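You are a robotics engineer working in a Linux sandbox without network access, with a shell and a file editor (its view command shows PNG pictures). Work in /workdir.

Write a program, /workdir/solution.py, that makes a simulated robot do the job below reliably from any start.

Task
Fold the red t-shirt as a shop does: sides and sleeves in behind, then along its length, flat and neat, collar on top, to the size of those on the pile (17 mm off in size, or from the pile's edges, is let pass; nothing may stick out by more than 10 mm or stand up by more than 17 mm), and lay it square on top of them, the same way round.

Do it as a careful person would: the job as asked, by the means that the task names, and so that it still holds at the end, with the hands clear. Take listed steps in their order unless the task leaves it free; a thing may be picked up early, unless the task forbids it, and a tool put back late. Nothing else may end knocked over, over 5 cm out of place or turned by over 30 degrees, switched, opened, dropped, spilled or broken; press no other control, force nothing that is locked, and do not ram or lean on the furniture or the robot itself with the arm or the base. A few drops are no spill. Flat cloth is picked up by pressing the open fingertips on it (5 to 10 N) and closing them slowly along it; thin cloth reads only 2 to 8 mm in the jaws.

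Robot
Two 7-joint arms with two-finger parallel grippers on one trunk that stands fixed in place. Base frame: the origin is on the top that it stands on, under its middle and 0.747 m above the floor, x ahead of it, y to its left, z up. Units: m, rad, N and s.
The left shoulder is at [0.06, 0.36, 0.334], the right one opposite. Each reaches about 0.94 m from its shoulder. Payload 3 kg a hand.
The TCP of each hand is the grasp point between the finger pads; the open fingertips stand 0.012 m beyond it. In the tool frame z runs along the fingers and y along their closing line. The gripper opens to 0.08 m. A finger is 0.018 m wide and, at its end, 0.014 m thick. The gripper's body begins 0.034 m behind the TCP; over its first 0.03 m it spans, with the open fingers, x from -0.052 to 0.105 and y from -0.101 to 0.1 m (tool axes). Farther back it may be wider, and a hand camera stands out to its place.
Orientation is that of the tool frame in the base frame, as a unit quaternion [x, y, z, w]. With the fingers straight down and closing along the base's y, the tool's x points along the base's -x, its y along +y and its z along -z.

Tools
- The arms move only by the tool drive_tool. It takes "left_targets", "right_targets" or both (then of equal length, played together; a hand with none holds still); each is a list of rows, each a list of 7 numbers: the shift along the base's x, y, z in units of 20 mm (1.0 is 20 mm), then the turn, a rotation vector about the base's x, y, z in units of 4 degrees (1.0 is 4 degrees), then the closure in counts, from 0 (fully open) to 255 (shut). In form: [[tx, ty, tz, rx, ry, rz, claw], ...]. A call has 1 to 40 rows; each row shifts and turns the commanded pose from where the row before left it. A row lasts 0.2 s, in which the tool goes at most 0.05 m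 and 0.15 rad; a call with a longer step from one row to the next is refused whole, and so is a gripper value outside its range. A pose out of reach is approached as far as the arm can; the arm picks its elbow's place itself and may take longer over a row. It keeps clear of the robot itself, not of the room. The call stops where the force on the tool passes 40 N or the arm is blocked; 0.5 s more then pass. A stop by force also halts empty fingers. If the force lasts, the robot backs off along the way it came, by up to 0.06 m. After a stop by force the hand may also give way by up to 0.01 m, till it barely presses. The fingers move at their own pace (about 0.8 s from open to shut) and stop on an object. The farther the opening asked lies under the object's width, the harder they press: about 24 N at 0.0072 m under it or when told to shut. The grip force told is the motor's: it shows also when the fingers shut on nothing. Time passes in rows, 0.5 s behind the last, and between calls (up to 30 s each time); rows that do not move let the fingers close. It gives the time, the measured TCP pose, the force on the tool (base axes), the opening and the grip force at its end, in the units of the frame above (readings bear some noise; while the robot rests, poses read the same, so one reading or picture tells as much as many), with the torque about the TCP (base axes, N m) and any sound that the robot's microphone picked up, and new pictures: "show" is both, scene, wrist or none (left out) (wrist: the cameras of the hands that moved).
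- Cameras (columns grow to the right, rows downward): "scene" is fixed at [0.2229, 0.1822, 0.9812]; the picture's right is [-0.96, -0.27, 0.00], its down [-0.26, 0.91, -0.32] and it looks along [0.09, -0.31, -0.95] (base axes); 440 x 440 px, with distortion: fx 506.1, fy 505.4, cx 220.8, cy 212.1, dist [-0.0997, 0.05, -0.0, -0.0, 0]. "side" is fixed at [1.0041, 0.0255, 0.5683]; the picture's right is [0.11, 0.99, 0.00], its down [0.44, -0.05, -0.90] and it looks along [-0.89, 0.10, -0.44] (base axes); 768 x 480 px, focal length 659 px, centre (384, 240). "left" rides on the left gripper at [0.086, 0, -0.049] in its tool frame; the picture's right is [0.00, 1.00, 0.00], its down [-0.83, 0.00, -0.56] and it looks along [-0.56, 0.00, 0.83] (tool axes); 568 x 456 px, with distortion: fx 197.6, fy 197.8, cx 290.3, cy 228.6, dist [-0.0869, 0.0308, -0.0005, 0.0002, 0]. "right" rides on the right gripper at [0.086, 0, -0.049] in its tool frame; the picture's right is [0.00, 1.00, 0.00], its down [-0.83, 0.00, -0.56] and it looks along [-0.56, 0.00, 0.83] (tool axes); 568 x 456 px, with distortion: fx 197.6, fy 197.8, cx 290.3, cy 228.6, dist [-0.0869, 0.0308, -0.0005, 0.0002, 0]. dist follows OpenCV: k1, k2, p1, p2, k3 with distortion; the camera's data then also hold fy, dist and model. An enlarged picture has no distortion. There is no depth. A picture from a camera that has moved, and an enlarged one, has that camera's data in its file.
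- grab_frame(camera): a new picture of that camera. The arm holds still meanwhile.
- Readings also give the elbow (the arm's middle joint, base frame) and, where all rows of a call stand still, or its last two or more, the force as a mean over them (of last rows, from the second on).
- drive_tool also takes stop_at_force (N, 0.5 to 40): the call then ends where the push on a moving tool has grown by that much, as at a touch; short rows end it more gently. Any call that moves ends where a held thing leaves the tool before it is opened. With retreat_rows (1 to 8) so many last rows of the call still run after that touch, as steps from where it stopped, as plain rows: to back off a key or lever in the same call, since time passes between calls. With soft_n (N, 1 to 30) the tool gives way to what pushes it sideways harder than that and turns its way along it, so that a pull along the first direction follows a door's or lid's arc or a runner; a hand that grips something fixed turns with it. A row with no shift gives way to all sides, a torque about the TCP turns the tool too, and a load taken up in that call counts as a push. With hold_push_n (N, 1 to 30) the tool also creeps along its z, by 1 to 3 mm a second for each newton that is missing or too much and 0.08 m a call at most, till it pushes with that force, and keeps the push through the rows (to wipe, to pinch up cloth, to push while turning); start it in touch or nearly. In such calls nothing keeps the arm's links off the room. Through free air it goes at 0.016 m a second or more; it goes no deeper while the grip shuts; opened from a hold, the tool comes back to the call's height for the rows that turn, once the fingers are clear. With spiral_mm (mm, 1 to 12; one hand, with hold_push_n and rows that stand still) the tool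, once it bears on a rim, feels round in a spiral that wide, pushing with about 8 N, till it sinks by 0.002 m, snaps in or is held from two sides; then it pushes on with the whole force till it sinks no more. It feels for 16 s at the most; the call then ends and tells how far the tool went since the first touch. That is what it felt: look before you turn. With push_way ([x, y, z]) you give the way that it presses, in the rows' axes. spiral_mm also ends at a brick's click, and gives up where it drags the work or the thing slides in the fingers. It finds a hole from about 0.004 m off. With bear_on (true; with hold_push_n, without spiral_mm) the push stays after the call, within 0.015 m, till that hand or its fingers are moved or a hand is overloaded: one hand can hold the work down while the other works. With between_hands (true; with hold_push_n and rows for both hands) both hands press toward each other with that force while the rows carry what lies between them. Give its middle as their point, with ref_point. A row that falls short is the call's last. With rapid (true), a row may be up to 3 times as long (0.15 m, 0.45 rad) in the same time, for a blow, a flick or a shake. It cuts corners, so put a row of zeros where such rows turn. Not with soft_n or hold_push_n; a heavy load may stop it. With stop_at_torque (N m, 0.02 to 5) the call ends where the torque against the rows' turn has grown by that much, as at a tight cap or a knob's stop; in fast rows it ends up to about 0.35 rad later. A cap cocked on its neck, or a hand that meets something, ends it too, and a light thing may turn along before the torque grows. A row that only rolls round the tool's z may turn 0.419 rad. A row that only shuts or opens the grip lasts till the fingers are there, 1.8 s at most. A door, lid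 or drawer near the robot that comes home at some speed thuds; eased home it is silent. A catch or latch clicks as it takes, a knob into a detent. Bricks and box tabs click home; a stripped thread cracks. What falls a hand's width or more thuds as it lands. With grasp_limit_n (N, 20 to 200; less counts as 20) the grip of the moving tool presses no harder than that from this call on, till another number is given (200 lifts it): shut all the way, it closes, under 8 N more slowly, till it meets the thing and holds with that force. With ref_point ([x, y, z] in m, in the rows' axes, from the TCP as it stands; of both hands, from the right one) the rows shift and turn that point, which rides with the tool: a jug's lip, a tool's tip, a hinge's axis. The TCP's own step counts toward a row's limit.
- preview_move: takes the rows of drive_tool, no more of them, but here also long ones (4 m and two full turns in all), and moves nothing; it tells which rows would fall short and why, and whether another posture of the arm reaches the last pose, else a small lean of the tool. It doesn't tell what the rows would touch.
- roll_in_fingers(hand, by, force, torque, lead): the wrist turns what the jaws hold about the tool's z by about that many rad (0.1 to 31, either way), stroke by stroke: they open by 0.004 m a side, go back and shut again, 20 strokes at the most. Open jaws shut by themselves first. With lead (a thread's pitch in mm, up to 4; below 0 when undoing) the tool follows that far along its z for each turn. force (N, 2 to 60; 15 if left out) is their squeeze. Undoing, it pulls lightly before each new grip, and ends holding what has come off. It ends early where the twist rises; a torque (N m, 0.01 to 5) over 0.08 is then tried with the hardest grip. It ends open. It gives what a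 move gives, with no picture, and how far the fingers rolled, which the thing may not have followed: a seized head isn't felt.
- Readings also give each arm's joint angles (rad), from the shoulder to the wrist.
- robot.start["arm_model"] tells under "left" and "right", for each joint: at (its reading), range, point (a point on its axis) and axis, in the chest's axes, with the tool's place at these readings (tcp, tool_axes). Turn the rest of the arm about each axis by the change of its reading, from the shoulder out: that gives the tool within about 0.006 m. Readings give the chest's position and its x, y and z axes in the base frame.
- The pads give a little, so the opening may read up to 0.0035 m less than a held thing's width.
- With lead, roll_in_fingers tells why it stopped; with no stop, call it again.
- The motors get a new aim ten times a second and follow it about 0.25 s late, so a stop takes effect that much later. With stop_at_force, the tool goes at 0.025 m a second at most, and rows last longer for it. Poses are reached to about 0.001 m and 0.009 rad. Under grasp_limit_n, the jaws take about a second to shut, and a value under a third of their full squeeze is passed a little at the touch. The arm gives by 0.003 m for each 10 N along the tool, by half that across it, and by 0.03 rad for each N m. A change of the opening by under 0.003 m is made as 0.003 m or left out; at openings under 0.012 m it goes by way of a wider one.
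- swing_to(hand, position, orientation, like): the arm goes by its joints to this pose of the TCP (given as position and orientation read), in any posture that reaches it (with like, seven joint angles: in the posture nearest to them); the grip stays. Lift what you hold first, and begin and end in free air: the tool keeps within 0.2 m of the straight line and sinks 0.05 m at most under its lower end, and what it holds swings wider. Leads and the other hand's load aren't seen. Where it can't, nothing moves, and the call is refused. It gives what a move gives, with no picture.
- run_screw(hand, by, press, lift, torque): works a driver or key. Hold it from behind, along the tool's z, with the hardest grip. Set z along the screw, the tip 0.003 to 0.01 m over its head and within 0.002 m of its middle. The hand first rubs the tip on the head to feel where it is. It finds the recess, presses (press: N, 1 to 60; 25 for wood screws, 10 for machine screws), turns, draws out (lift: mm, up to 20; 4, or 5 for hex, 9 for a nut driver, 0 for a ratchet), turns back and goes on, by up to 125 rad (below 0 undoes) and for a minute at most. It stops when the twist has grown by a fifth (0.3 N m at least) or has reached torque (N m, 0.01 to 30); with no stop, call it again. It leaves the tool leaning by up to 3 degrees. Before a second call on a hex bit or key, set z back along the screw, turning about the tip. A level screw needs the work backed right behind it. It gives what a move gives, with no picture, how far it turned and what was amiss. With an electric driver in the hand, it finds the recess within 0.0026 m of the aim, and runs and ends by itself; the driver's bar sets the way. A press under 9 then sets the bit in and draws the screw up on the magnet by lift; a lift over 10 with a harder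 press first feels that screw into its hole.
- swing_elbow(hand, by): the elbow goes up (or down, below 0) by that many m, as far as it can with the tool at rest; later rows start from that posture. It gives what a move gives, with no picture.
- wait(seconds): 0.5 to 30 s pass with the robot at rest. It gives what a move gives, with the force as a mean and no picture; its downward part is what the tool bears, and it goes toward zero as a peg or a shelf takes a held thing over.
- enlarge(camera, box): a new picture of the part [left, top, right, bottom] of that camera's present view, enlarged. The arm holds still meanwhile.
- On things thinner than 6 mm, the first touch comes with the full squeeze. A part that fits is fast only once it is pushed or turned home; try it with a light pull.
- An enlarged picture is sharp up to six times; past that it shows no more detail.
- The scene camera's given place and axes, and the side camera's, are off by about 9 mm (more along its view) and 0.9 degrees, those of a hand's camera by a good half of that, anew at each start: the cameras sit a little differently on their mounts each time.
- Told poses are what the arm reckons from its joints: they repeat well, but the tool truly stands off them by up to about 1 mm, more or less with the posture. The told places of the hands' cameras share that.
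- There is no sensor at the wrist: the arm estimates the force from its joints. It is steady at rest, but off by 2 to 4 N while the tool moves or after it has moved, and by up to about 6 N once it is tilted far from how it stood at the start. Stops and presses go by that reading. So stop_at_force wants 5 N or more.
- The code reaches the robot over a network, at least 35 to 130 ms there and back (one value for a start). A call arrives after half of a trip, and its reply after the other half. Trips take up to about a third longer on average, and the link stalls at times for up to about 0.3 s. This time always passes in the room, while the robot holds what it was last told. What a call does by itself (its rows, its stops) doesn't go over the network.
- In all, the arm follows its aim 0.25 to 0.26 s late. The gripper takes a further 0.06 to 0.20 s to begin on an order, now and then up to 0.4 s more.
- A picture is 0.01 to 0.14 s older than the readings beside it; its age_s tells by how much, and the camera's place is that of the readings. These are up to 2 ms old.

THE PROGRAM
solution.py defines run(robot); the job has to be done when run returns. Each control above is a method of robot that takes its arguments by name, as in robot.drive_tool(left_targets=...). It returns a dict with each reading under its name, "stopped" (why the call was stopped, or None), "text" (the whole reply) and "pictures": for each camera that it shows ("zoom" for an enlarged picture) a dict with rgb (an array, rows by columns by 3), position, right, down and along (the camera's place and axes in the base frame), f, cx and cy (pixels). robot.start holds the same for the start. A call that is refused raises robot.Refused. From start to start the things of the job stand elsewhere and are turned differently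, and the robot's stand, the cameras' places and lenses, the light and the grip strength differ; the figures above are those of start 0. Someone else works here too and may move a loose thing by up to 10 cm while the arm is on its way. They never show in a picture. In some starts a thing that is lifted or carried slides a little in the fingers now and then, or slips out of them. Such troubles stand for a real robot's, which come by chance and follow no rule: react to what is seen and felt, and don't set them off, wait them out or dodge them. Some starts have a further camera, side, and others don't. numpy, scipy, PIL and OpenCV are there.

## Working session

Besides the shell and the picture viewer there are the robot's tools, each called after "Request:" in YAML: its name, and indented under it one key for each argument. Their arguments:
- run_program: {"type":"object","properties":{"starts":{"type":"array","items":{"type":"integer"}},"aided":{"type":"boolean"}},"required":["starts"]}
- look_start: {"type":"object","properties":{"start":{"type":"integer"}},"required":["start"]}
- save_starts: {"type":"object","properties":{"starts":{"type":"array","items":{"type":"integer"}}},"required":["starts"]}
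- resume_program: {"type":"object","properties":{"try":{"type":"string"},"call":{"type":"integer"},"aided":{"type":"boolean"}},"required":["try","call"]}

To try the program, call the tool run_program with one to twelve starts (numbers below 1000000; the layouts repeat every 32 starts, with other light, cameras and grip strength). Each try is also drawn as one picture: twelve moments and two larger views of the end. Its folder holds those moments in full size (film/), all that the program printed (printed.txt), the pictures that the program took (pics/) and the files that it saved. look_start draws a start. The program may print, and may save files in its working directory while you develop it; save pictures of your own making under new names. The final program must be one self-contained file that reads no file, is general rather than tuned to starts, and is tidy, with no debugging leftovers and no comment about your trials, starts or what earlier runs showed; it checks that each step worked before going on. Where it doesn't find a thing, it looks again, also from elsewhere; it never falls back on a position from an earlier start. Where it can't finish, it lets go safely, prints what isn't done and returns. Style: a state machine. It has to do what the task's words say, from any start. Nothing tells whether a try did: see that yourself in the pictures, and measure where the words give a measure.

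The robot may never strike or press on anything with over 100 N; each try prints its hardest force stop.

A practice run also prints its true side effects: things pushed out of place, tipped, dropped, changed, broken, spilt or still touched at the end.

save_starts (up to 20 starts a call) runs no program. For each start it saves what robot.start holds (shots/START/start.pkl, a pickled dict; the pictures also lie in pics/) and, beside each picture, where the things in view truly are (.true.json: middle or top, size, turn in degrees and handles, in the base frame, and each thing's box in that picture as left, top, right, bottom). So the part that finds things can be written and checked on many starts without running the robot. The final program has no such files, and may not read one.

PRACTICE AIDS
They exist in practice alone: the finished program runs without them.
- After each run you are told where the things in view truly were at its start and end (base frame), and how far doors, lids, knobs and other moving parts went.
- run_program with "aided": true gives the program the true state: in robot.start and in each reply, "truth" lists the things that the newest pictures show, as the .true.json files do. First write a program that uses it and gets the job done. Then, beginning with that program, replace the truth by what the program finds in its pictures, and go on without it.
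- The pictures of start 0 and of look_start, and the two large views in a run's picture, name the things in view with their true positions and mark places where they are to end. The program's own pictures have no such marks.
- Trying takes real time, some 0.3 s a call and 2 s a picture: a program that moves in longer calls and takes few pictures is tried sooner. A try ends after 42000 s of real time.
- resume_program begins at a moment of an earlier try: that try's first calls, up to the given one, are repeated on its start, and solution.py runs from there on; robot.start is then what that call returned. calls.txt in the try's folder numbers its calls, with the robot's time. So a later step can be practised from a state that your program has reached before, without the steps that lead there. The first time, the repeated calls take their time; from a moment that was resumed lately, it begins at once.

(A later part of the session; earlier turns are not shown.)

```bash
mkdir -p /tmp/w; cd /workdir; ls dev; wc -l dev/m*.py
```

```text
all.sh
base0.py
c1.py
c2.py
c3.py
c4.py
c5.py
c6.py
c7.py
c8.py
c9.py
calls.py
dbg.py
dry.py
e1.py
e10.py
e11.py
e12.py
e13.py
e14.py
e15.py
e16.py
e17.py
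e18.py
e19.py
e2.py
e20.py
e3.py
e4.py
e5.py
e6.py
e7.py
e8.py
e9.py
edges.pkl
fake.py
fin.py
kin0.py
lay2.py
ld.py
m00_head.py
m10_motion.py
m20_camera.py
m30_sight.py
m40_hands.py
m50_job.py
map1.py
mk.py
mk.sh
old
old_laying_fold.txt
old_laying_side.txt
old_m50_hemfold.txt
ov.py
pk.py
place.py
ps.py
rect.py
sheet.py
show.sh
t1.py
t2.py
t3.py
t4.py
t5.py
t6.py
t7.py
t8.py
t9.py
top.py
truth0.pkl
v5.sh
vis.py
world.py
x_dev.py
x_exp.py
x_run.py
zs.py
   64 dev/m00_head.py
  438 dev/m10_motion.py
   83 dev/m20_camera.py
  266 dev/m30_sight.py
  370 dev/m40_hands.py
  496 dev/m50_job.py
   12 dev/map1.py
   10 dev/mk.py
 1739 total
```

```bash
cd /workdir/dev; cat m00_head.py m10_motion.py
```

```text
import copy
import itertools
import math

import cv2
import numpy as np
from scipy import ndimage, optimize
from scipy.spatial.transform import Rotation

HANDS = ("left", "right")
OTHER = {"left": "right", "right": "left"}
SIDE = {"left": 1.0, "right": -1.0}
UP = np.array([0.0, 0.0, 1.0])
SHUT = 255


class Trouble(Exception):
    """A step did not work out; the message says what is amiss."""


class NoWay(Trouble):
    """A planned move is out of reach or not clear."""


class Lost(Trouble):
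    """The t-shirt is not where the hands look for it."""


class Untidy(Trouble):
    """The folds came out so badly that the t-shirt has to be spread out again."""


def unit(v):
    v = np.asarray(v, float)
    return v / max(np.linalg.norm(v), 1e-9)


def norm(v):
    return float(np.linalg.norm(v))


def perp(v):
    return np.array([-v[1], v[0]])


def heading(v):
    return math.degrees(math.atan2(v[1], v[0]))


def direction(degrees):
    return np.array([math.cos(math.radians(degrees)), math.sin(math.radians(degrees))])


def wrap(degrees):
    return (degrees + 180.0) % 360.0 - 180.0


def at(xy, z):
    return np.array([xy[0], xy[1], z], float)


def claw_for(opening):
    return max(0, round(SHUT * (1.0 - opening / 0.08)))



# ----------------------------------------------------------------------------------------------
# Arms: kinematics, clearance and motion
#
# A pose is six numbers: the place of the fingertips, then yaw, pitch and roll in degrees. With all
# angles zero the fingers point down and close along y, and the camera is on the side of the robot.
# Pitch tips the wrist away from the camera, roll tips it along the closing line.
# ----------------------------------------------------------------------------------------------

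FINGER_END = 0.012
FINGERS_DOWN = np.diag([-1.0, 1.0, -1.0])
# Balls round the wrist, gripper, camera and fingers, in the tool frame: x, y, z, radius.
HAND_BALLS = np.array([
    [0, 0, -0.235, 0.055], [0, 0, -0.185, 0.055], [0, 0, -0.13, 0.062],
    [0, 0.07, -0.068, 0.038], [0, -0.07, -0.068, 0.038], [0, 0.025, -0.068, 0.038],
    [0, -0.025, -0.068, 0.038], [-0.032, 0, -0.066, 0.026], [0.05, 0, -0.08, 0.025],
    [0.086, 0, -0.058, 0.025], [0, 0.03, -0.015, 0.024], [0, -0.03, -0.015, 0.024]])
# The lowest corners of the gripper's body and camera, in the tool frame.
HAND_CORNERS = np.array([[x, side * y, -0.034] for side in (1, -1)
                         for x, y in ((-0.052, 0.02), (-0.025, 0.1), (0.025, 0.1), (0.105, 0.025))])
LINK_RADII = np.array([0.085, 0.075, 0.07, 0.07, 0.07, 0.068, 0.068, 0.068, 0.065] + [0.052] * 6)
BALL_RADII = np.concatenate([LINK_RADII, HAND_BALLS[:, 3]])
BALL_LINKS = [0, 0, 0, 0, 1, 1, 2, 2, 3] + [4] * 6 + [6] * len(HAND_BALLS)
COLUMN, MOVING, HAND = slice(0, 4), slice(4, None), slice(len(LINK_RADII), None)
# The camera mast on the robot's stand, as balls: x, y, z, radius.
MAST_BALLS = np.array([[0, 0, 0.03, 0.06], [0.03, 0, 0.09, 0.04]]
                      + [[-0.02 - 0.1 * z, 0, z, 0.04] for z in np.arange(0.12, 0.95, 0.07)])


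def rotation(poses):
    """Orientation matrices of poses."""
    angles = np.asarray(poses)[..., 3:] * [1, 1, -1]
    matrices = Rotation.from_euler("ZYX", angles.reshape(-1, 3), degrees=True).as_matrix() @ FINGERS_DOWN
    return matrices.reshape(angles.shape[:-1] + (3, 3))


def ball_gap(a, radii_a, b, radii_b):
    """Least gap between two sets of balls; leading axes are kept."""
    square = (a * a).sum(-1)[..., :, None] + (b * b).sum(-1)[..., None, :] - 2 * a @ np.swapaxes(b, -1, -2)
    return (np.sqrt(np.maximum(square, 0)) - radii_a[:, None] - radii_b).min(axis=(-1, -2))


class Arm:
    """Kinematics of one arm, from the model that the robot tells. Works on many postures at once."""

    def __init__(self, model, chest):
        self.zero = np.array(model["at"])
        self.limits = np.array(model["range"])
        self.limits[3, 0] = 0.75  # a stretched elbow counts as the joint's end
        points, axes = np.array(model["point"]) + chest, np.array([unit(a) for a in model["axis"]])
        self.foot, self.sense = points[0, :2], np.sign(axes[0, 2])
        self.joints = np.stack([np.c_[points, np.ones(7)], np.c_[axes, np.zeros(7)]], -1)
        self.twists = np.zeros((7, 4, 4))
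        self.twists[:, :3, :3] = np.cross(np.eye(3), axes[:, None])
        self.twists[:, :3, 3] = np.cross(points, axes)
        self.squares = self.twists @ self.twists
        self.tool = np.eye(4)
        self.tool[:3, :3] = Rotation.from_matrix(np.array(model["tool_axes"]).T).as_matrix()
        self.tool[:3, 3] = np.array(model["tcp"]) + chest
        shoulder, elbow, wrist = points[1], points[3], points[4]
        fore = axes[4] * np.sign(axes[4] @ (wrist - elbow))
        balls = [at(shoulder, 0.08), at(shoulder, 0.2), shoulder + 0.055 * axes[1], shoulder - 0.055 * axes[1],
                 (shoulder + points[2]) / 2, 0.8 * points[2] + 0.2 * shoulder,
                 elbow + 0.045 * axes[3], elbow - 0.045 * axes[3], wrist - 0.27 * fore]
        balls += [wrist - back * fore + side * wide * axes[5]
                  for back, wide in ((0.17, 0.05), (0.085, 0.065), (0.0, 0.065)) for side in (1, -1)]
        balls += list(self.tool[:3, 3] + HAND_BALLS[:, :3] @ self.tool[:3, :3].T)
        self.ball_points = np.c_[balls, np.ones(len(balls))][..., None]

    def frames(self, q):
        turned = (q - self.zero)[..., None, None]
        frames = np.eye(4) + np.sin(turned) * self.twists + (1 - np.cos(turned)) * self.squares
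        for i in range(1, 7):
            frames[..., i, :, :] = frames[..., i - 1, :, :] @ frames[..., i, :, :]
        return frames

    def balls(self, q):
        return (self.frames(q)[..., BALL_LINKS, :3, :] @ self.ball_points)[..., 0]

    def slack(self, q):
        """How far each joint is from its nearer end, and the arm from having shoulder and wrist straight at once."""
        bent = np.hypot(q[..., 1:2], q[..., 5:6]) + 0.05
        return np.concatenate([np.minimum(q - self.limits[:, 0], self.limits[:, 1] - q), bent], -1)

    def follow(self, q, paths, rounds):
        """Joint angles along paths of poses, reached by the least joint motion as the robot does it."""
        rots = rotation(paths)
        places = paths[..., :3] - FINGER_END * rots[..., 2]
        q = np.tile(q, (len(paths), 1))
        joints, misses = np.empty(paths.shape[:2] + (7,)), np.empty(paths.shape[:2])
        for step in range(paths.shape[1]):
            for _ in range(rounds):
                frames = self.frames(q)
                tool = frames[:, 6] @ self.tool
                spin = rots[:, step] @ np.swapaxes(tool[:, :3, :3], 1, 2)
                error = np.concatenate([places[:, step] - tool[:, :3, 3],
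                                        (spin[:, [2, 0, 1], [1, 2, 0]] - spin[:, [1, 2, 0], [2, 0, 1]]) / 2], 1)
                lines = frames[:, :, :3] @ self.joints
                lever, axes = tool[:, None, :3, 3] - lines[..., 0], lines[..., 1]
                jacobian = np.concatenate([axes[..., [1, 2, 0]] * lever[..., [2, 0, 1]]
                                           - axes[..., [2, 0, 1]] * lever[..., [1, 2, 0]], axes], 2)
                pull = np.linalg.solve(np.swapaxes(jacobian, 1, 2) @ jacobian + 1e-4 * np.eye(6), error[..., None])
                q = q + np.clip((jacobian @ pull)[..., 0], -0.6, 0.6)
            joints[:, step], misses[:, step] = q, np.linalg.norm(error, axis=1)
        return joints, misses

    def posture(self, pose, swivel=0.0):
        """Easy joint angles for a pose, with the elbow swung aside by about so many rad."""
        bearing = heading(pose[:2] - self.foot)
        roll = self.limits[6].mean() + math.radians(
            wrap(self.sense * (bearing - pose[3]) - math.degrees(self.limits[6].mean())))
        seed = np.array([self.sense * math.radians(bearing) - 0.9 * swivel, 0.3, swivel, 2.2, 0.0, 1.0, roll])
        return self.follow(seed, pose[None, None], 12)[0][0, 0]


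class Way:
    """A waypoint of one hand.

    Without a place the hand stays where it is. Without a yaw it keeps the one it has, plus spin.
    give tells by how many degrees yaw, pitch and roll may depart from these wishes at little cost;
    with give=None the whole orientation stays as it was, but for spin. lean tips the wrist along
    the base's x and y by so many degrees, whatever the yaw.
    """

    def __init__(self, tip=None, yaw=None, pitch=0.0, roll=0.0, give=None, spin=0.0, lean=(0.0, 0.0),
                 claw=None, rows=1, speed=0.24):
        self.tip, self.yaw, self.pitch, self.roll, self.give = tip, yaw, pitch, roll, give
        self.spin, self.lean, self.claw, self.rows, self.speed = spin, lean, claw, rows, speed


EXACT, FREE, LEVEL = (0, 0, 0), (60, 40, 30), (25, 30, 0)
# First guesses of the search for orientations: shares of the give in yaw, pitch and roll of both hands.
SCATTER = np.random.default_rng(0).normal(0.0, 0.5, (48, 6))


def rest_place(hand):
    return np.array([0.42, 0.2 * SIDE[hand], 0.36])


class Stance:
    """What a hand is told, and the joint angles that go with it."""

    def __init__(self, pose, claw, q):
        self.pose, self.claw, self.q = pose, claw, q


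class Plan:
    """The chosen one of several moves: its number, cost and waypoints, and the stances at the first of them."""

    def __init__(self, index, cost, ways, first):
        self.index, self.cost, self.ways, self.first = index, cost, ways, first


class Body:
    """Moves the hands along waypoints, choosing their orientations so that the arms reach and keep clear."""

    def __init__(self, robot):
        self.robot = robot
        chest = np.array(robot.start["chest position"])
        self.arms = {h: Arm(robot.start["arm_model"][h], chest) for h in HANDS}
        self.walls = [(np.array([-1.0, 0.0]), 0.2)]
        self.table = 0.0
        self.pile = None
        self.last = robot.start
        self.now = {h: Stance(np.zeros(6), 0 if self.opening(h) > 0.02 else SHUT, None) for h in HANDS}
        self.take_reading(robot.start, HANDS)

    def opening(self, hand):
        return self.last[hand + "_opening"]

    def tip(self, hand):
        """The measured place of the fingertips."""
        along = Rotation.from_quat(self.last[hand + "_orientation"]).apply(UP)
        return np.array(self.last[hand + "_position"]) + FINGER_END * along

    def take_reading(self, reply, reset=()):
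        self.last = reply
        for hand, old in self.now.items():
            pose = old.pose
            if hand in reset:
                matrix = Rotation.from_quat(reply[hand + "_orientation"]).as_matrix() @ FINGERS_DOWN
                yaw, pitch, roll = Rotation.from_matrix(matrix).as_euler("ZYX", degrees=True)
                pose = np.r_[self.tip(hand), pose[3] + wrap(yaw - pose[3]), pitch, -roll]
            self.now[hand] = Stance(pose, old.claw, np.array(reply[hand + "_joint angles"]))

    def room(self, balls):
        """The gaps from an arm's balls to the walls, to the mast and from its hand to its own column."""
        moving, radii = balls[..., MOVING, :], BALL_RADII[MOVING]
        gaps = [(far - moving[..., :2] @ normal - radii).min(-1) for normal, far in self.walls]
        gaps.append(ball_gap(moving, radii, MAST_BALLS[:, :3], MAST_BALLS[:, 3]))
        gaps.append(ball_gap(balls[..., HAND, :], BALL_RADII[HAND], balls[..., COLUMN, :], BALL_RADII[COLUMN]))
        return np.stack(gaps, -1)

    def margins(self, paths, start, rounds):
        """Follows paths on the model. Gives the joint angles and, for each step, what is left to each limit."""
        joints, balls, left = {}, {}, {}
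        for hand, arm in self.arms.items():
            if hand not in paths:
                balls[hand] = arm.balls(start[hand].q)
                continue
            q, misses = arm.follow(start[hand].q, paths[hand], rounds)
            joints[hand], balls[hand] = q, arm.balls(q)
            corners = paths[hand][..., None, :3] + (HAND_CORNERS - FINGER_END * UP) @ np.swapaxes(
                rotation(paths[hand]), -1, -2)
            floor = corners[..., 2] - np.minimum(self.table, paths[hand][..., 2:3])
            if self.pile is not None:
                floor = np.minimum(floor, self.pile.distance(corners))
            left.update({(hand, "reach"): arm.slack(q), (hand, "aim"): -misses[..., None],
                         (hand, "room"): self.room(balls[hand]), (hand, "floor"): floor})
        left["other", "room"] = ball_gap(balls["left"], BALL_RADII, balls["right"], BALL_RADII)[..., None]
        return joints, left

    def keys(self, hand, pose, ways):
        """The wished poses from this one on, and for each open choice how it changes them."""
        poses, choices = [pose], []
        for i, way in enumerate(ways, 1):
            pose = pose.copy()
            pose[:3] = pose[:3] if way.tip is None else way.tip
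            pose[3] = (pose[3] if way.yaw is None else way.yaw) + way.spin
            if way.give is not None:
                outward = pose[:2] - self.arms[hand].foot
                lean = np.interp(norm(outward), [0.15, 0.22, 0.32, 0.45, 0.7, 0.8, 0.9], [40, 28, 14, 0, 0, -15, -45])
                easy = lean * direction(heading(outward) - pose[3]) * (np.array(way.give[1:]) >= 20)
                pose[4:] = easy + [way.pitch, way.roll] + norm(way.lean) * direction(heading(way.lean) - pose[3])
                for column, give in enumerate(way.give, 3):
                    if give:
                        effect = np.zeros((len(ways) + 1, 6))
                        for j in range(i, len(ways) + 1):
                            later = ways[j - 1]
                            if j > i and (later.yaw is not None if column == 3 else later.give is not None):
                                break
                            effect[j, column] = give
                        choices.append((column - 3, effect))
            poses.append(pose)
        return np.array(poses), choices

    @staticmethod
    def blend(counts):
        """The matrix that spreads key poses evenly over so many steps each."""
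        marks = np.concatenate([i + np.arange(1, n + 1) / n for i, n in enumerate(counts)])
        return np.maximum(0, 1 - np.abs(marks[:, None] - np.arange(len(counts) + 1)))

    @staticmethod
    def evened(ways):
        length = max(len(w) for w in ways.values())
        return {h: list(w) + [Way()] * (length - len(w)) for h, w in ways.items()}

    def arrange(self, ways, start=None, rounds=7):
        """Settles the open orientations. Gives the cost and waypoints with nothing left open."""
        start, ways = start or self.now, self.evened(ways)
        keys, effects = {}, []
        for hand in ways:
            keys[hand], choices = self.keys(hand, start[hand].pose, ways[hand])
            effects += [(hand, *choice) for choice in choices]
        count = len(effects)
        basis = {h: np.array([e * (owner == h) for owner, _, e in effects]).reshape(count, *keys[h].shape) for h in ways}
        steps = np.max([np.maximum(np.linalg.norm(np.diff(k[:, :3], axis=0), axis=1) / 0.07,
                                   np.abs(np.diff(k[:, 3:], axis=0)).max(axis=1) / 25) for k in keys.values()], axis=0)
        opened = np.any([[bool(w.give and any(w.give)) for w in ways[h]] for h in ways], axis=0)
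        blend = self.blend(np.maximum(np.ceil(steps), 1 + opened).astype(int))
        wanted = {"reach": (0.18, 0.06), "aim": (-0.02, 0.01), "room": (0.035, 0.012), "floor": (0.014, 0.005)}

        def strains(x):
            paths = {h: blend @ (keys[h] + np.tensordot(x, basis[h], 1)) for h in ways}
            joints, left = self.margins(paths, start, 2)
            parts = [np.maximum(0, wanted[kind][0] - value) / wanted[kind][1] for (_, kind), value in left.items()]
            for hand, q in joints.items():
                parts += [np.diff(q, axis=1) / 1.2, q[:, -1:, 2] / 1.5]
            return np.concatenate([x] + [p.reshape(len(x), -1) for p in parts], axis=1)

        x = np.zeros(count)
        cost = float((strains(x[None]) ** 2).sum())
        if cost > 12 and count:
            groups = [3 * HANDS.index(hand) + column for hand, column, _ in effects]
            trials = np.vstack([x, SCATTER[:, groups]])
            costs = (strains(trials) ** 2).sum(axis=1)
            x, cost = trials[costs.argmin()], float(costs.min())
        for _ in range(rounds if count and cost > 1 else 0):
            probe = strains(x + np.vstack([np.zeros(count), 0.02 * np.eye(count)]))
            slope = (probe[1:] - probe[0]) / 0.02
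            trials = np.array([x - np.linalg.solve(slope @ slope.T + damping * np.eye(count), slope @ probe[0])
                               for damping in (0.0, 1.0, 4.0, 16.0, 64.0, 256.0, 2000.0, 20000.0)])
            costs = (strains(trials) ** 2).sum(axis=1)
            gain = cost - costs.min()
            if gain > 0:
                x, cost = trials[costs.argmin()], float(costs.min())
            if gain < 0.05 + 0.01 * cost:
                break
        settled = {}
        for hand in ways:
            poses = (keys[hand] + np.tensordot(x, basis[hand], 1))[1:]
            settled[hand] = [Way(p[:3], *p[3:], EXACT, claw=w.claw, rows=w.rows, speed=w.speed)
                             for p, w in zip(poses, ways[hand])]
        return cost, settled

    def rows(self, ways, start=None, strict=False):
        """One stance for each row of the move, checked on the model. Raises NoWay.

        Unless strict, a limit that is passed already at the start may stay so.
        """
        start, ways = start or self.now, self.evened(ways)
        keys = {h: self.keys(h, start[h].pose, w)[0] for h, w in ways.items()}
        counts = np.max([[max(way.rows, norm(step[:3]) / (0.2 * way.speed), norm(step[3:]) / 8.0) - 1e-6
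                          for way, step in zip(ways[h], np.diff(keys[h], axis=0))] for h in ways], axis=0)
        counts = np.ceil(counts).astype(int)
        paths = {h: np.vstack([k[:1], self.blend(counts) @ k])[None] for h, k in keys.items()}
        joints, left = self.margins(paths, start, 3)
        least = {"reach": (0.03, 0.01), "aim": (-0.006, 0.0), "room": (0.008, 0.002), "floor": (0.002, 0.002)}
        for (hand, kind), value in left.items():
            bound, play = least[kind]
            short = (value[0] < (bound if strict else np.minimum(bound, value[0, 0] - play))).any(axis=1)
            if short.any():
                place = paths.get(hand, next(iter(paths.values())))[0, short.argmax(), :3]
                raise NoWay(f"not enough {kind} for the {hand} arm near {np.round(place, 2)}")
        stances = {}
        for hand in ways:
            claw, claws = start[hand].claw, []
            for way, n in zip(ways[hand], counts):
                claw = claw if way.claw is None else way.claw
                claws += [claw] * n
            stances[hand] = [Stance(*s) for s in zip(paths[hand][0, 1:], claws, joints[hand][0, 1:])]
        return stances

    def foresee(self, ways, start=None):
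        """The stances of both hands after these waypoints. Raises NoWay."""
        start = start or self.now
        stances = self.rows(ways, start)
        return {h: stances[h][-1] if h in stances else start[h] for h in HANDS}

    def plan(self, options, enough=14.0):
        """The easiest of several moves that begin with the hands empty, from any posture. Raises NoWay."""
        best, why = None, NoWay("there is no move to choose from")
        for swivel in (0.0, 0.5, -0.5):
            for index, ways in enumerate(options):
                start = dict(self.now)
                for hand, (first, *_) in ways.items():
                    pose = self.keys(hand, start[hand].pose, [first])[0][1]
                    start[hand] = Stance(pose, start[hand].claw, self.arms[hand].posture(pose, swivel))
                cost, settled = self.arrange(ways, start)
                if best is None or cost < best.cost:
                    try:
                        start = self.foresee({h: w[:1] for h, w in settled.items()}, start)
                        self.rows(settled, start, strict=True)
                    except NoWay as refusal:
                        why = refusal
                        continue
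                    best = Plan(index, cost, settled, {h: start[h] for h in ways})
                    if cost < enough:
                        return best
            if best is not None and best.cost < 4 * enough:
                break
        if best is None:
            raise why
        return best

    def swing_room(self, hand, q, others):
        """The least clearance while one arm swings by its joints to these angles."""
        arm, other = self.arms[hand], OTHER[hand]
        balls = arm.balls(np.linspace(self.now[hand].q, q, 14)[1:])
        gaps = [self.room(balls).min(), (balls[:, HAND, 2] - BALL_RADII[HAND]).min() - self.table - 0.05,
                ball_gap(balls, BALL_RADII, self.arms[other].balls(others[other].q), BALL_RADII).min()]
        return min(gaps)

    def begin(self, plan):
        """Takes the hands to a plan's first waypoints: straight where that leaves the arms at ease, else by swings."""
        for hand, stance in plan.first.items():
            self.now[hand].pose[3] += 360 * round((stance.pose[3] - self.now[hand].pose[3]) / 360)

        def least_room(order):
            stances = dict(self.now)
            gaps = []
            for hand in order:
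                gaps.append(self.swing_room(hand, plan.first[hand].q, stances))
                stances[hand] = plan.first[hand]
            return min(gaps)

        order = max(itertools.permutations(plan.first), key=least_room)
        can_swing = least_room(order) > 0.003
        try:
            self.rows(plan.ways)
            if not can_swing or self.arrange(plan.ways)[0] < 1.3 * plan.cost + 8:
                return self.move({h: w[:1] for h, w in plan.ways.items()})
        except NoWay:
            if not can_swing:
                return self.begin_from_afar(plan)
        return self.swing(plan.first, order)

    def begin_from_afar(self, plan):
        """Draws the hands back into the open, takes up a plan's postures there and goes on to its first waypoints."""
        outward = {h: [Way(rest_place(h))] for h in plan.first}
        stances = self.foresee(outward, {**self.now, **plan.first})
        return (self.move({h: [Way(rest_place(h), give=FREE)] for h in plan.first}) or self.swing(stances, plan.first)
                or self.move({h: w[:1] for h, w in plan.ways.items()}))

    def swing(self, stances, order):
        for hand in order:
            pose, matrix = stances[hand].pose, rotation(stances[hand].pose)
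            try:
                reply = self.robot.swing_to(hand=hand, position=(pose[:3] - FINGER_END * matrix[:, 2]).tolist(),
                                            orientation=Rotation.from_matrix(matrix).as_quat().tolist(),
                                            like=stances[hand].q.tolist())
            except self.robot.Refused as refusal:
                raise NoWay(f"the {hand} arm can't swing there") from refusal
            self.now[hand].pose = pose.copy()
            self.take_reading(reply, (hand,))
            if reply["stopped"]:
                return reply["stopped"]
        return None

    def move(self, ways, **options):
        """Drives the hands along the waypoints. Gives the reason where the move was stopped, else None."""
        if any(w.give and any(w.give) for hand in ways for w in ways[hand]):
            ways = self.arrange(ways)[1]
        stances = self.rows(ways)
        length = len(next(iter(stances.values())))
        for first in range(0, length, 40):
            call = {k: v for k, v in options.items() if k != "show" or first + 40 >= length}
            for hand in ways:
                part = [self.now[hand]] + stances[hand][first:first + 40]
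                poses = np.array([s.pose for s in part])
                rots = rotation(poses)
                shifts = np.diff(poses[:, :3] - FINGER_END * rots[..., 2], axis=0)
                spins = Rotation.from_matrix(rots[1:] @ np.swapaxes(rots[:-1], 1, 2)).as_rotvec()
                if np.linalg.norm(shifts, axis=1).max() > 0.0499 or np.linalg.norm(spins, axis=1).max() > 0.149:
                    call["rapid"] = True
                call[hand + "_targets"] = [[*map(float, shift / 0.02), *map(float, np.degrees(spin) / 4), int(s.claw)]
                                           for shift, spin, s in zip(shifts, spins, part[1:])]
                self.now[hand] = part[-1]
            reply = self.robot.drive_tool(**call)
            unsure = reply["stopped"] or "hold_push_n" in options or "out of reach" in reply["text"]
            self.take_reading(reply, tuple(ways) if unsure else ())
            if reply["stopped"]:
                return reply["stopped"]
        return None

    def wait(self, seconds):
        self.take_reading(self.robot.wait(seconds=seconds))
```

```bash
cd /workdir/dev; cat m20_camera.py m30_sight.py
```

```text
# ----------------------------------------------------------------------------------------------
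# Pictures
# ----------------------------------------------------------------------------------------------

class Picture:
    """A picture with the data of its camera."""

    def __init__(self, data):
        self.rgb = np.ascontiguousarray(data["rgb"], np.uint8)
        self.position = np.array(data["position"], float)
        self.axes = np.array([data["right"], data["down"], data["along"]], float)
        self.focal = np.array([data["f"], data.get("fy", data["f"])], float)
        self.centre = np.array([data["cx"], data["cy"]], float)
        self.dist = np.array(data.get("dist", np.zeros(5)), float)
        self.size = np.array(self.rgb.shape[1::-1])

    def project(self, points):
        local = (np.asarray(points, float) - self.position) @ self.axes.T
        depth = np.maximum(local[..., 2], 1e-3)
        x, y = local[..., 0] / depth, local[..., 1] / depth
        k1, k2, p1, p2, k3 = self.dist
        r2 = x * x + y * y
        gain = 1 + r2 * (k1 + r2 * (k2 + r2 * k3))
        bent = np.stack([x * gain + 2 * p1 * x * y + p2 * (r2 + 2 * x * x),
                         y * gain + p1 * (r2 + 2 * y * y) + 2 * p2 * x * y], -1)
        return np.where(((local[..., 2] > 0.01) & (r2 < 6))[..., None], bent * self.focal + self.centre, -1e4)

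    def unhidden(self, points):
        """Which of these points a hand's camera sees clear of its own fingers."""
        local = (points - self.position) @ self.axes.T
        return local[..., 1] < 0.26 * local[..., 2]

    def on_plane(self, points, height):
        """Where the lines of sight through these points meet the level plane at that height."""
        rays = np.asarray(points, float) - self.position
        return self.position[:2] + rays[..., :2] * ((height - self.position[2]) / rays[..., 2:3])


class Grid:
    """Square cells on a level plane; rows run along the base's x and columns along its y."""

    def __init__(self, low, high, cell):
        self.low, self.cell = np.array(low, float), cell
        self.shape = tuple(int(round(n)) for n in (np.array(high) - self.low) / cell)
        self.xy = self.low + np.moveaxis(np.indices(self.shape), 0, -1) * cell

    def index(self, xy):
        return (np.asarray(xy, float) - self.low) / self.cell

    def sample(self, layer, xy, outside=0.0):
        where = self.index(xy)
        return ndimage.map_coordinates(layer, [where[..., 0], where[..., 1]], order=1, cval=outside)

    def disc(self, radius):
        n = 2 * max(1, int(round(radius / self.cell))) + 1
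        return cv2.getStructuringElement(cv2.MORPH_ELLIPSE, (n, n))

    def flatten(self, picture, height):
        """The picture as it lies on the plane, and which cells it covers."""
        pixels = picture.project(np.dstack([self.xy, np.full(self.shape, height)])).astype(np.float32)
        seen = ((pixels >= 1) & (pixels < picture.size - 2)).all(axis=2)
        return cv2.remap(picture.rgb, pixels[..., 0], pixels[..., 1], cv2.INTER_LINEAR), seen

def camera_shift(picture, pose):
    """How far a hand's camera sits off its told place, in tool axes, going by the ends of the dark open fingers."""
    rim = [[[0.008, side * y, -0.0025], [0.001, 0, 0.001]] for side in (1, -1) for y in np.linspace(0.043, 0.051, 5)]
    rim += [[[x, side * 0.04, -0.0025], [0, -side * 0.0014, 0]] for side in (1, -1) for x in np.linspace(-0.007, 0, 5)]
    rim, outward = np.moveaxis(rim, 1, 0)
    shade = cv2.GaussianBlur(np.log(picture.rgb.mean(axis=2) + 10), (0, 0), 0.006 * picture.focal[0])

    def shades(points):
        pixels = picture.project(pose[:3] + points @ rotation(pose).T)
        return ndimage.map_coordinates(shade, [pixels[..., 1], pixels[..., 0]], order=1, mode="nearest")

    shift = np.zeros(3)
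    for reach, count in ((0.015, 21), (0.002, 15)):
        shifts = shift + np.array(list(itertools.product(np.linspace(-reach, reach, count), repeat=3)))[:, None]
        contrasts = np.minimum(shades(rim + outward - shifts) - shades(rim - outward - shifts), 1.2).mean(axis=1)
        shift = shifts[contrasts.argmax(), 0]
    return shift if contrasts.max() > 0.3 else np.zeros(3)




def tones(rgb, ground):
    """The colours in units of the table top's, which is the bright part of the given cells."""
    values = rgb[ground].astype(np.float32)
    white = np.median(values[values[:, 1] >= np.percentile(values[:, 1], 80)], axis=0)
    return np.moveaxis((cv2.GaussianBlur(rgb.astype(np.float32), (0, 0), 0.7) + 3) / (white + 3), 2, 0)


def is_red(red, green, blue):
    return (red > 1.32 * green) & (red > 1.28 * blue) & (green < 1.9 * blue)


def is_blue(red, green, blue):
    return (blue > 1.35 * red) & (blue > 1.16 * green)


def largest_patch(mask):
    """The largest connected part of a mask, with its holes filled."""
    mask = cv2.morphologyEx(mask.astype(np.uint8), cv2.MORPH_OPEN, np.ones((3, 3), np.uint8))
    contours = cv2.findContours(mask, cv2.RETR_EXTERNAL, cv2.CHAIN_APPROX_SIMPLE)[0]
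    patch = np.zeros_like(mask)
    if contours:
        cv2.drawContours(patch, [max(contours, key=cv2.contourArea)], 0, 1, -1)
    return patch > 0


# ----------------------------------------------------------------------------------------------
# Shapes
#
# A place on a shirt is two numbers: how far up from the hem, and how far to the left of the middle.
# ----------------------------------------------------------------------------------------------

BODY, SHOULDER, LENGTH = 0.156, 0.419, 0.436
SLEEVE_TIP = np.array([0.33, 0.248])
HALF_SHIRT = np.array([[0, BODY], [0.253, BODY], [0.25, 0.199], SLEEVE_TIP, [0.384, 0.16], [0.421, 0.07],
                       [LENGTH, 0.054], [0.425, 0.03]])
PACKET = np.array([0.22, 0.18])


def pattern(right=-1.0, left=1.0, bottom=0.0):
    """Points evenly spread round a t-shirt that is cut off at these lines."""
    corners = np.vstack([HALF_SHIRT, HALF_SHIRT[::-1] * [1, -1]])
    for column, bound, sign in ((1, right, 1), (1, left, -1), (0, bottom, 1)):
        kept = []
        for a, b in zip(corners, np.roll(corners, -1, axis=0)):
            in_a, in_b = sign * (a[column] - bound), sign * (b[column] - bound)
            kept += [a] if in_a >= 0 else []
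            kept += [a + (b - a) * in_a / (in_a - in_b)] if in_a * in_b < 0 else []
        corners = np.array(kept)
    corners = np.vstack([corners, corners[:1]])
    run = np.r_[0, np.cumsum(np.linalg.norm(np.diff(corners, axis=0), axis=1))]
    marks = np.arange(0, run[-1], 0.006)
    return np.c_[np.interp(marks, run, corners[:, 0]), np.interp(marks, run, corners[:, 1])]


def packet_pattern(size=PACKET):
    """Points round a folded t-shirt, counted from the middle of its fold."""
    return pattern(-size[1] / 2, size[1] / 2, LENGTH - size[0]) - [LENGTH - size[0], 0]


class Frame:
    """A shirt's own axes on the table: the origin, the heading from hem to collar, and the scales."""

    def __init__(self, origin, angle, scale=(1.0, 1.0)):
        self.origin, self.angle, self.scale = np.array(origin, float), float(angle), np.array(scale, float)
        self.axes = np.array([direction(angle), direction(angle + 90)])

    def place(self, own):
        return self.origin + (np.asarray(own, float) * self.scale) @ self.axes

    def own(self, xy):
        return (np.asarray(xy, float)[..., :2] - self.origin) @ self.axes.T / self.scale


class Outline:
    """A patch of one colour on a level plane, as far as all the pictures agree on it."""

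    def __init__(self, pictures, colour, height, table, grid):
        self.grid, self.height = grid, height
        on_table = table.inset(grid.xy) > 0.002
        self.seen, coloured, ruled_out = np.zeros((3, *grid.shape), bool)
        for picture in pictures:
            rgb, seen = grid.flatten(picture, height)
            seen &= on_table & picture.unhidden(np.dstack([grid.xy, np.full(grid.shape, height)]))
            if seen.any():
                mask = seen & colour(*tones(rgb, seen))
                coloured |= mask
                ruled_out |= seen & ~ndimage.binary_fill_holes(mask)
                self.seen |= seen
        self.mask = largest_patch(self.seen & ~ruled_out)
        self.area = self.mask.sum() * grid.cell ** 2
        self.printed = (self.mask & ~coloured).sum() * grid.cell ** 2
        self.points = grid.xy[self.mask]
        self.middle = self.points.mean(axis=0) if self.area else None
        inside, outside, self.in_view, self.plain = (
            grid.cell * (cv2.distanceTransform(m.astype(np.uint8), cv2.DIST_L2, 5) - 0.5)
            for m in (self.mask | ~self.seen, ~self.mask, self.seen, self.mask & coloured))
        self.depths = np.where(self.mask, inside, -outside)

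    def depth(self, xy):
        """How far inside the patch these places are."""
        return self.grid.sample(self.depths, xy, -0.1)

    def shows(self, xy):
        return self.grid.sample(self.in_view, xy) > 0.006

    def agreement(self, xy, within=0.007):
        """For each of these places, how well it lies on the outline, from 0 to 1; unseen ones count a half."""
        return np.where(self.shows(xy), np.exp(-(self.depth(xy) / within) ** 2), 0.5)

    def refine(self, frame, points):
        """The frame near this one in which the points lie best on the outline."""
        middle = points.mean(axis=0)

        def framed(x):
            trial = Frame((0, 0), frame.angle + 300 * x[2], frame.scale * (1 + 5 * x[3:]))
            return Frame(frame.place(middle) + x[:2] - trial.place(middle), trial.angle, trial.scale)

        def gaps(x):
            trial = framed(x)
            xy = trial.place(points)
            return np.r_[self.depth(xy) * self.shows(xy), np.repeat(0.015 * (trial.scale - 1), 8)]

        x = np.zeros(5)
        for softness in (0.01, 0.003):
            x = optimize.least_squares(gaps, x, loss="cauchy", f_scale=softness, x_scale=0.01, max_nfev=15).x
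        return framed(x)

    def fit(self, points, angles=range(0, 360, 4)):
        """The frame in which a pattern lies best on the outline, going by its lower edge."""
        angles, cells, bottom = np.array(angles, float), self.points[::5], points[:, 0].min()
        low = points[points[:, 0] < bottom + 0.1, 1]
        frames = []
        for angle in angles:
            own = Frame((0, 0), angle).own(cells)
            edge = np.percentile(own[:, 0], 2) - 0.006
            across = np.percentile(own[own[:, 0] < edge + 0.1, 1], [2, 98]).mean()
            frames.append(Frame(Frame((0, 0), angle).place([edge - bottom, across - (low.min() + low.max()) / 2]), angle))
        scores = np.array([self.agreement(f.place(points), 0.014).mean() for f in frames])
        best = []
        while len(best) < 4 and scores.max() > 0:
            best.append(self.refine(frames[scores.argmax()], points))
            scores[np.abs(wrap(angles - angles[scores.argmax()])) < 25] = 0
        return max(best, key=lambda f: self.agreement(f.place(points), 0.005).mean() - np.abs(f.scale - 1).sum())

    def tip(self, place, inset):
        """A place to pinch the corner near this place, and the heading in which that corner points."""
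        near = self.points[np.linalg.norm(self.points - place, axis=1) < 0.04]
        outward = unit(place - near.mean(axis=0))
        return place - inset * outward, heading(outward)

    def edge(self, frame, axis, side, first, last):
        """The frame's own places on the edge that faces along one of its axes, from first to last on the other."""
        own = frame.own(self.points)
        slices = [own[np.abs(own[:, 1 - axis] - mark) < 0.003] for mark in np.arange(first, last, 0.006)]
        places = np.reshape([cells[np.argmax(side * cells[:, axis])] for cells in slices if len(cells)], (-1, 2))
        places = places[self.shows(frame.place(places))]
        if len(places) < len(slices) / 3:
            raise Untidy("the t-shirt has lost its shape")
        return places

    def farthest(self, place):
        return self.points[np.linalg.norm(self.points - place, axis=1).argmax()]


# ----------------------------------------------------------------------------------------------
# The table and the pile
# ----------------------------------------------------------------------------------------------

# The plates under the arms: the middle of the left one, and half their size.
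PLATE, PLATE_HALF = np.array([0.03, 0.36]), np.array([0.13, 0.10])
# How far under its top a folded shirt is widest.
ROUNDING = 0.009


def box_distance(offsets, half):
    beyond = np.abs(offsets) - half
    return np.linalg.norm(np.maximum(beyond, 0), axis=-1) + np.minimum(beyond.max(axis=-1), 0)


def beside_plates(xy):
    return box_distance(np.stack([xy[..., 0], np.abs(xy[..., 1])], -1) - PLATE, PLATE_HALF)


class Table:
    """The top that the robot stands on: its height, its front edge and its sides."""

    def __init__(self, pictures):
        self.height = -0.005
        grid, slopes = Grid((-0.1, -0.9), (0.9, 0.9), 0.004), []
        for picture in pictures:
            rgb, seen = grid.flatten(picture, self.height)
            tone = cv2.GaussianBlur(np.log(rgb.astype(np.float32) + 12), (0, 0), 1.0)
            slopes.append((*np.gradient(tone, axis=(0, 1)), cv2.erode(seen.astype(np.uint8), grid.disc(0.012))))

        def nearest_edge(angles, fars, along):
            """Heading and distance of the nearest long straight edge, and how clear it is."""
            score = np.zeros((len(angles), len(fars)))
            for row, normal in zip(score, map(direction, angles)):
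                cells = np.round(grid.index(fars[:, None, None] * normal + along[:, None] * perp(normal))).astype(int)
                cells = tuple(np.moveaxis(np.clip(cells, 0, np.array(grid.shape) - 1), 2, 0))
                edges = [(np.linalg.norm(dx[cells] * normal[0] + dy[cells] * normal[1], axis=-1)
                          - 2 * np.linalg.norm(dy[cells] * normal[0] - dx[cells] * normal[1], axis=-1)) * seen[cells]
                         for dx, dy, seen in slopes]
                row += np.clip(np.max(edges, axis=0) / 0.06, 0, 1).mean(axis=1)
            profile = score.max(axis=0)
            first = int(np.argmax(profile > 0.7 * profile.max()))
            peak = first + int(np.argmax(profile[first:first + 8]))
            return angles[np.argmax(score[:, peak])], fars[peak], profile[peak]

        angle, self.far, _ = nearest_edge(np.arange(-45, 45.1), np.arange(0.24, 0.86, 0.004), np.arange(-0.42, 0.421, 0.012))
        self.normal, self.sides = direction(angle), []
        for side in (1, -1):
            outward = side * perp(self.normal)
            least = PLATE * [1, side] @ outward + 0.08
            _, far, clear = nearest_edge([heading(outward)], np.arange(least + 0.03, 0.82, 0.004),
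                                         -side * (self.far - np.arange(0.02, 0.3, 0.008)))
            self.sides.append((outward, far if clear > 0.6 else least))

    def inset(self, xy):
        return self.far - np.asarray(xy)[..., :2] @ self.normal


class Pile:
    """The folded shirts: the height of their top, and its frame with the origin in the middle of the fold."""

    def __init__(self, pictures, table):
        wide = Grid((-0.1, -0.85), (0.8, 0.85), 0.005)
        found = max((Outline([p], is_blue, table.height + 0.05, table, wide) for p in pictures), key=lambda o: o.area)
        if found.area < 0.02:
            raise Trouble("the pile is not in sight")
        self.middle, self.top = found.middle, table.height + 0.06
        self.measure(pictures, table)

    def outline(self, pictures, table):
        return Outline(pictures, is_blue, self.top - ROUNDING, table, Grid(self.middle - 0.25, self.middle + 0.25, 0.0015))

    def measure(self, pictures, table):
        outline, points = self.outline(pictures, table), packet_pattern()
        if outline.area < 0.02:
            raise Trouble("the pile is not in sight")
        frame = outline.fit(points)
        self.frame, self.size = Frame(frame.origin, frame.angle), PACKET * frame.scale
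        self.middle = self.frame.place([self.size[0] / 2, 0])

    def measure_height(self, first, second, table):
        """Sets the height at which two pictures from places side by side agree."""
        middles = [self.outline([p], table).middle for p in (first, second)]
        if any(middle is None for middle in middles):
            raise Trouble("the pile is not in sight")
        base = (second.position - first.position)[:2]
        parallax = (middles[0] - middles[1]) @ base / (base @ base)
        self.top += (first.position[2] - self.top + ROUNDING) * parallax / (1 + parallax)

    def moved(self, own):
        """The pile as it would stand after this shift along its own axes."""
        pile, shift = copy.copy(self), np.asarray(own, float) @ self.frame.axes
        pile.frame, pile.middle = Frame(self.frame.origin + shift, self.frame.angle), self.middle + shift
        return pile

    def beside(self, xy):
        return box_distance(self.frame.own(xy) - [self.size[0] / 2, 0], self.size / 2 + 0.008)

    def distance(self, points):
        return np.maximum(self.beside(points), points[..., 2] - self.top)
```

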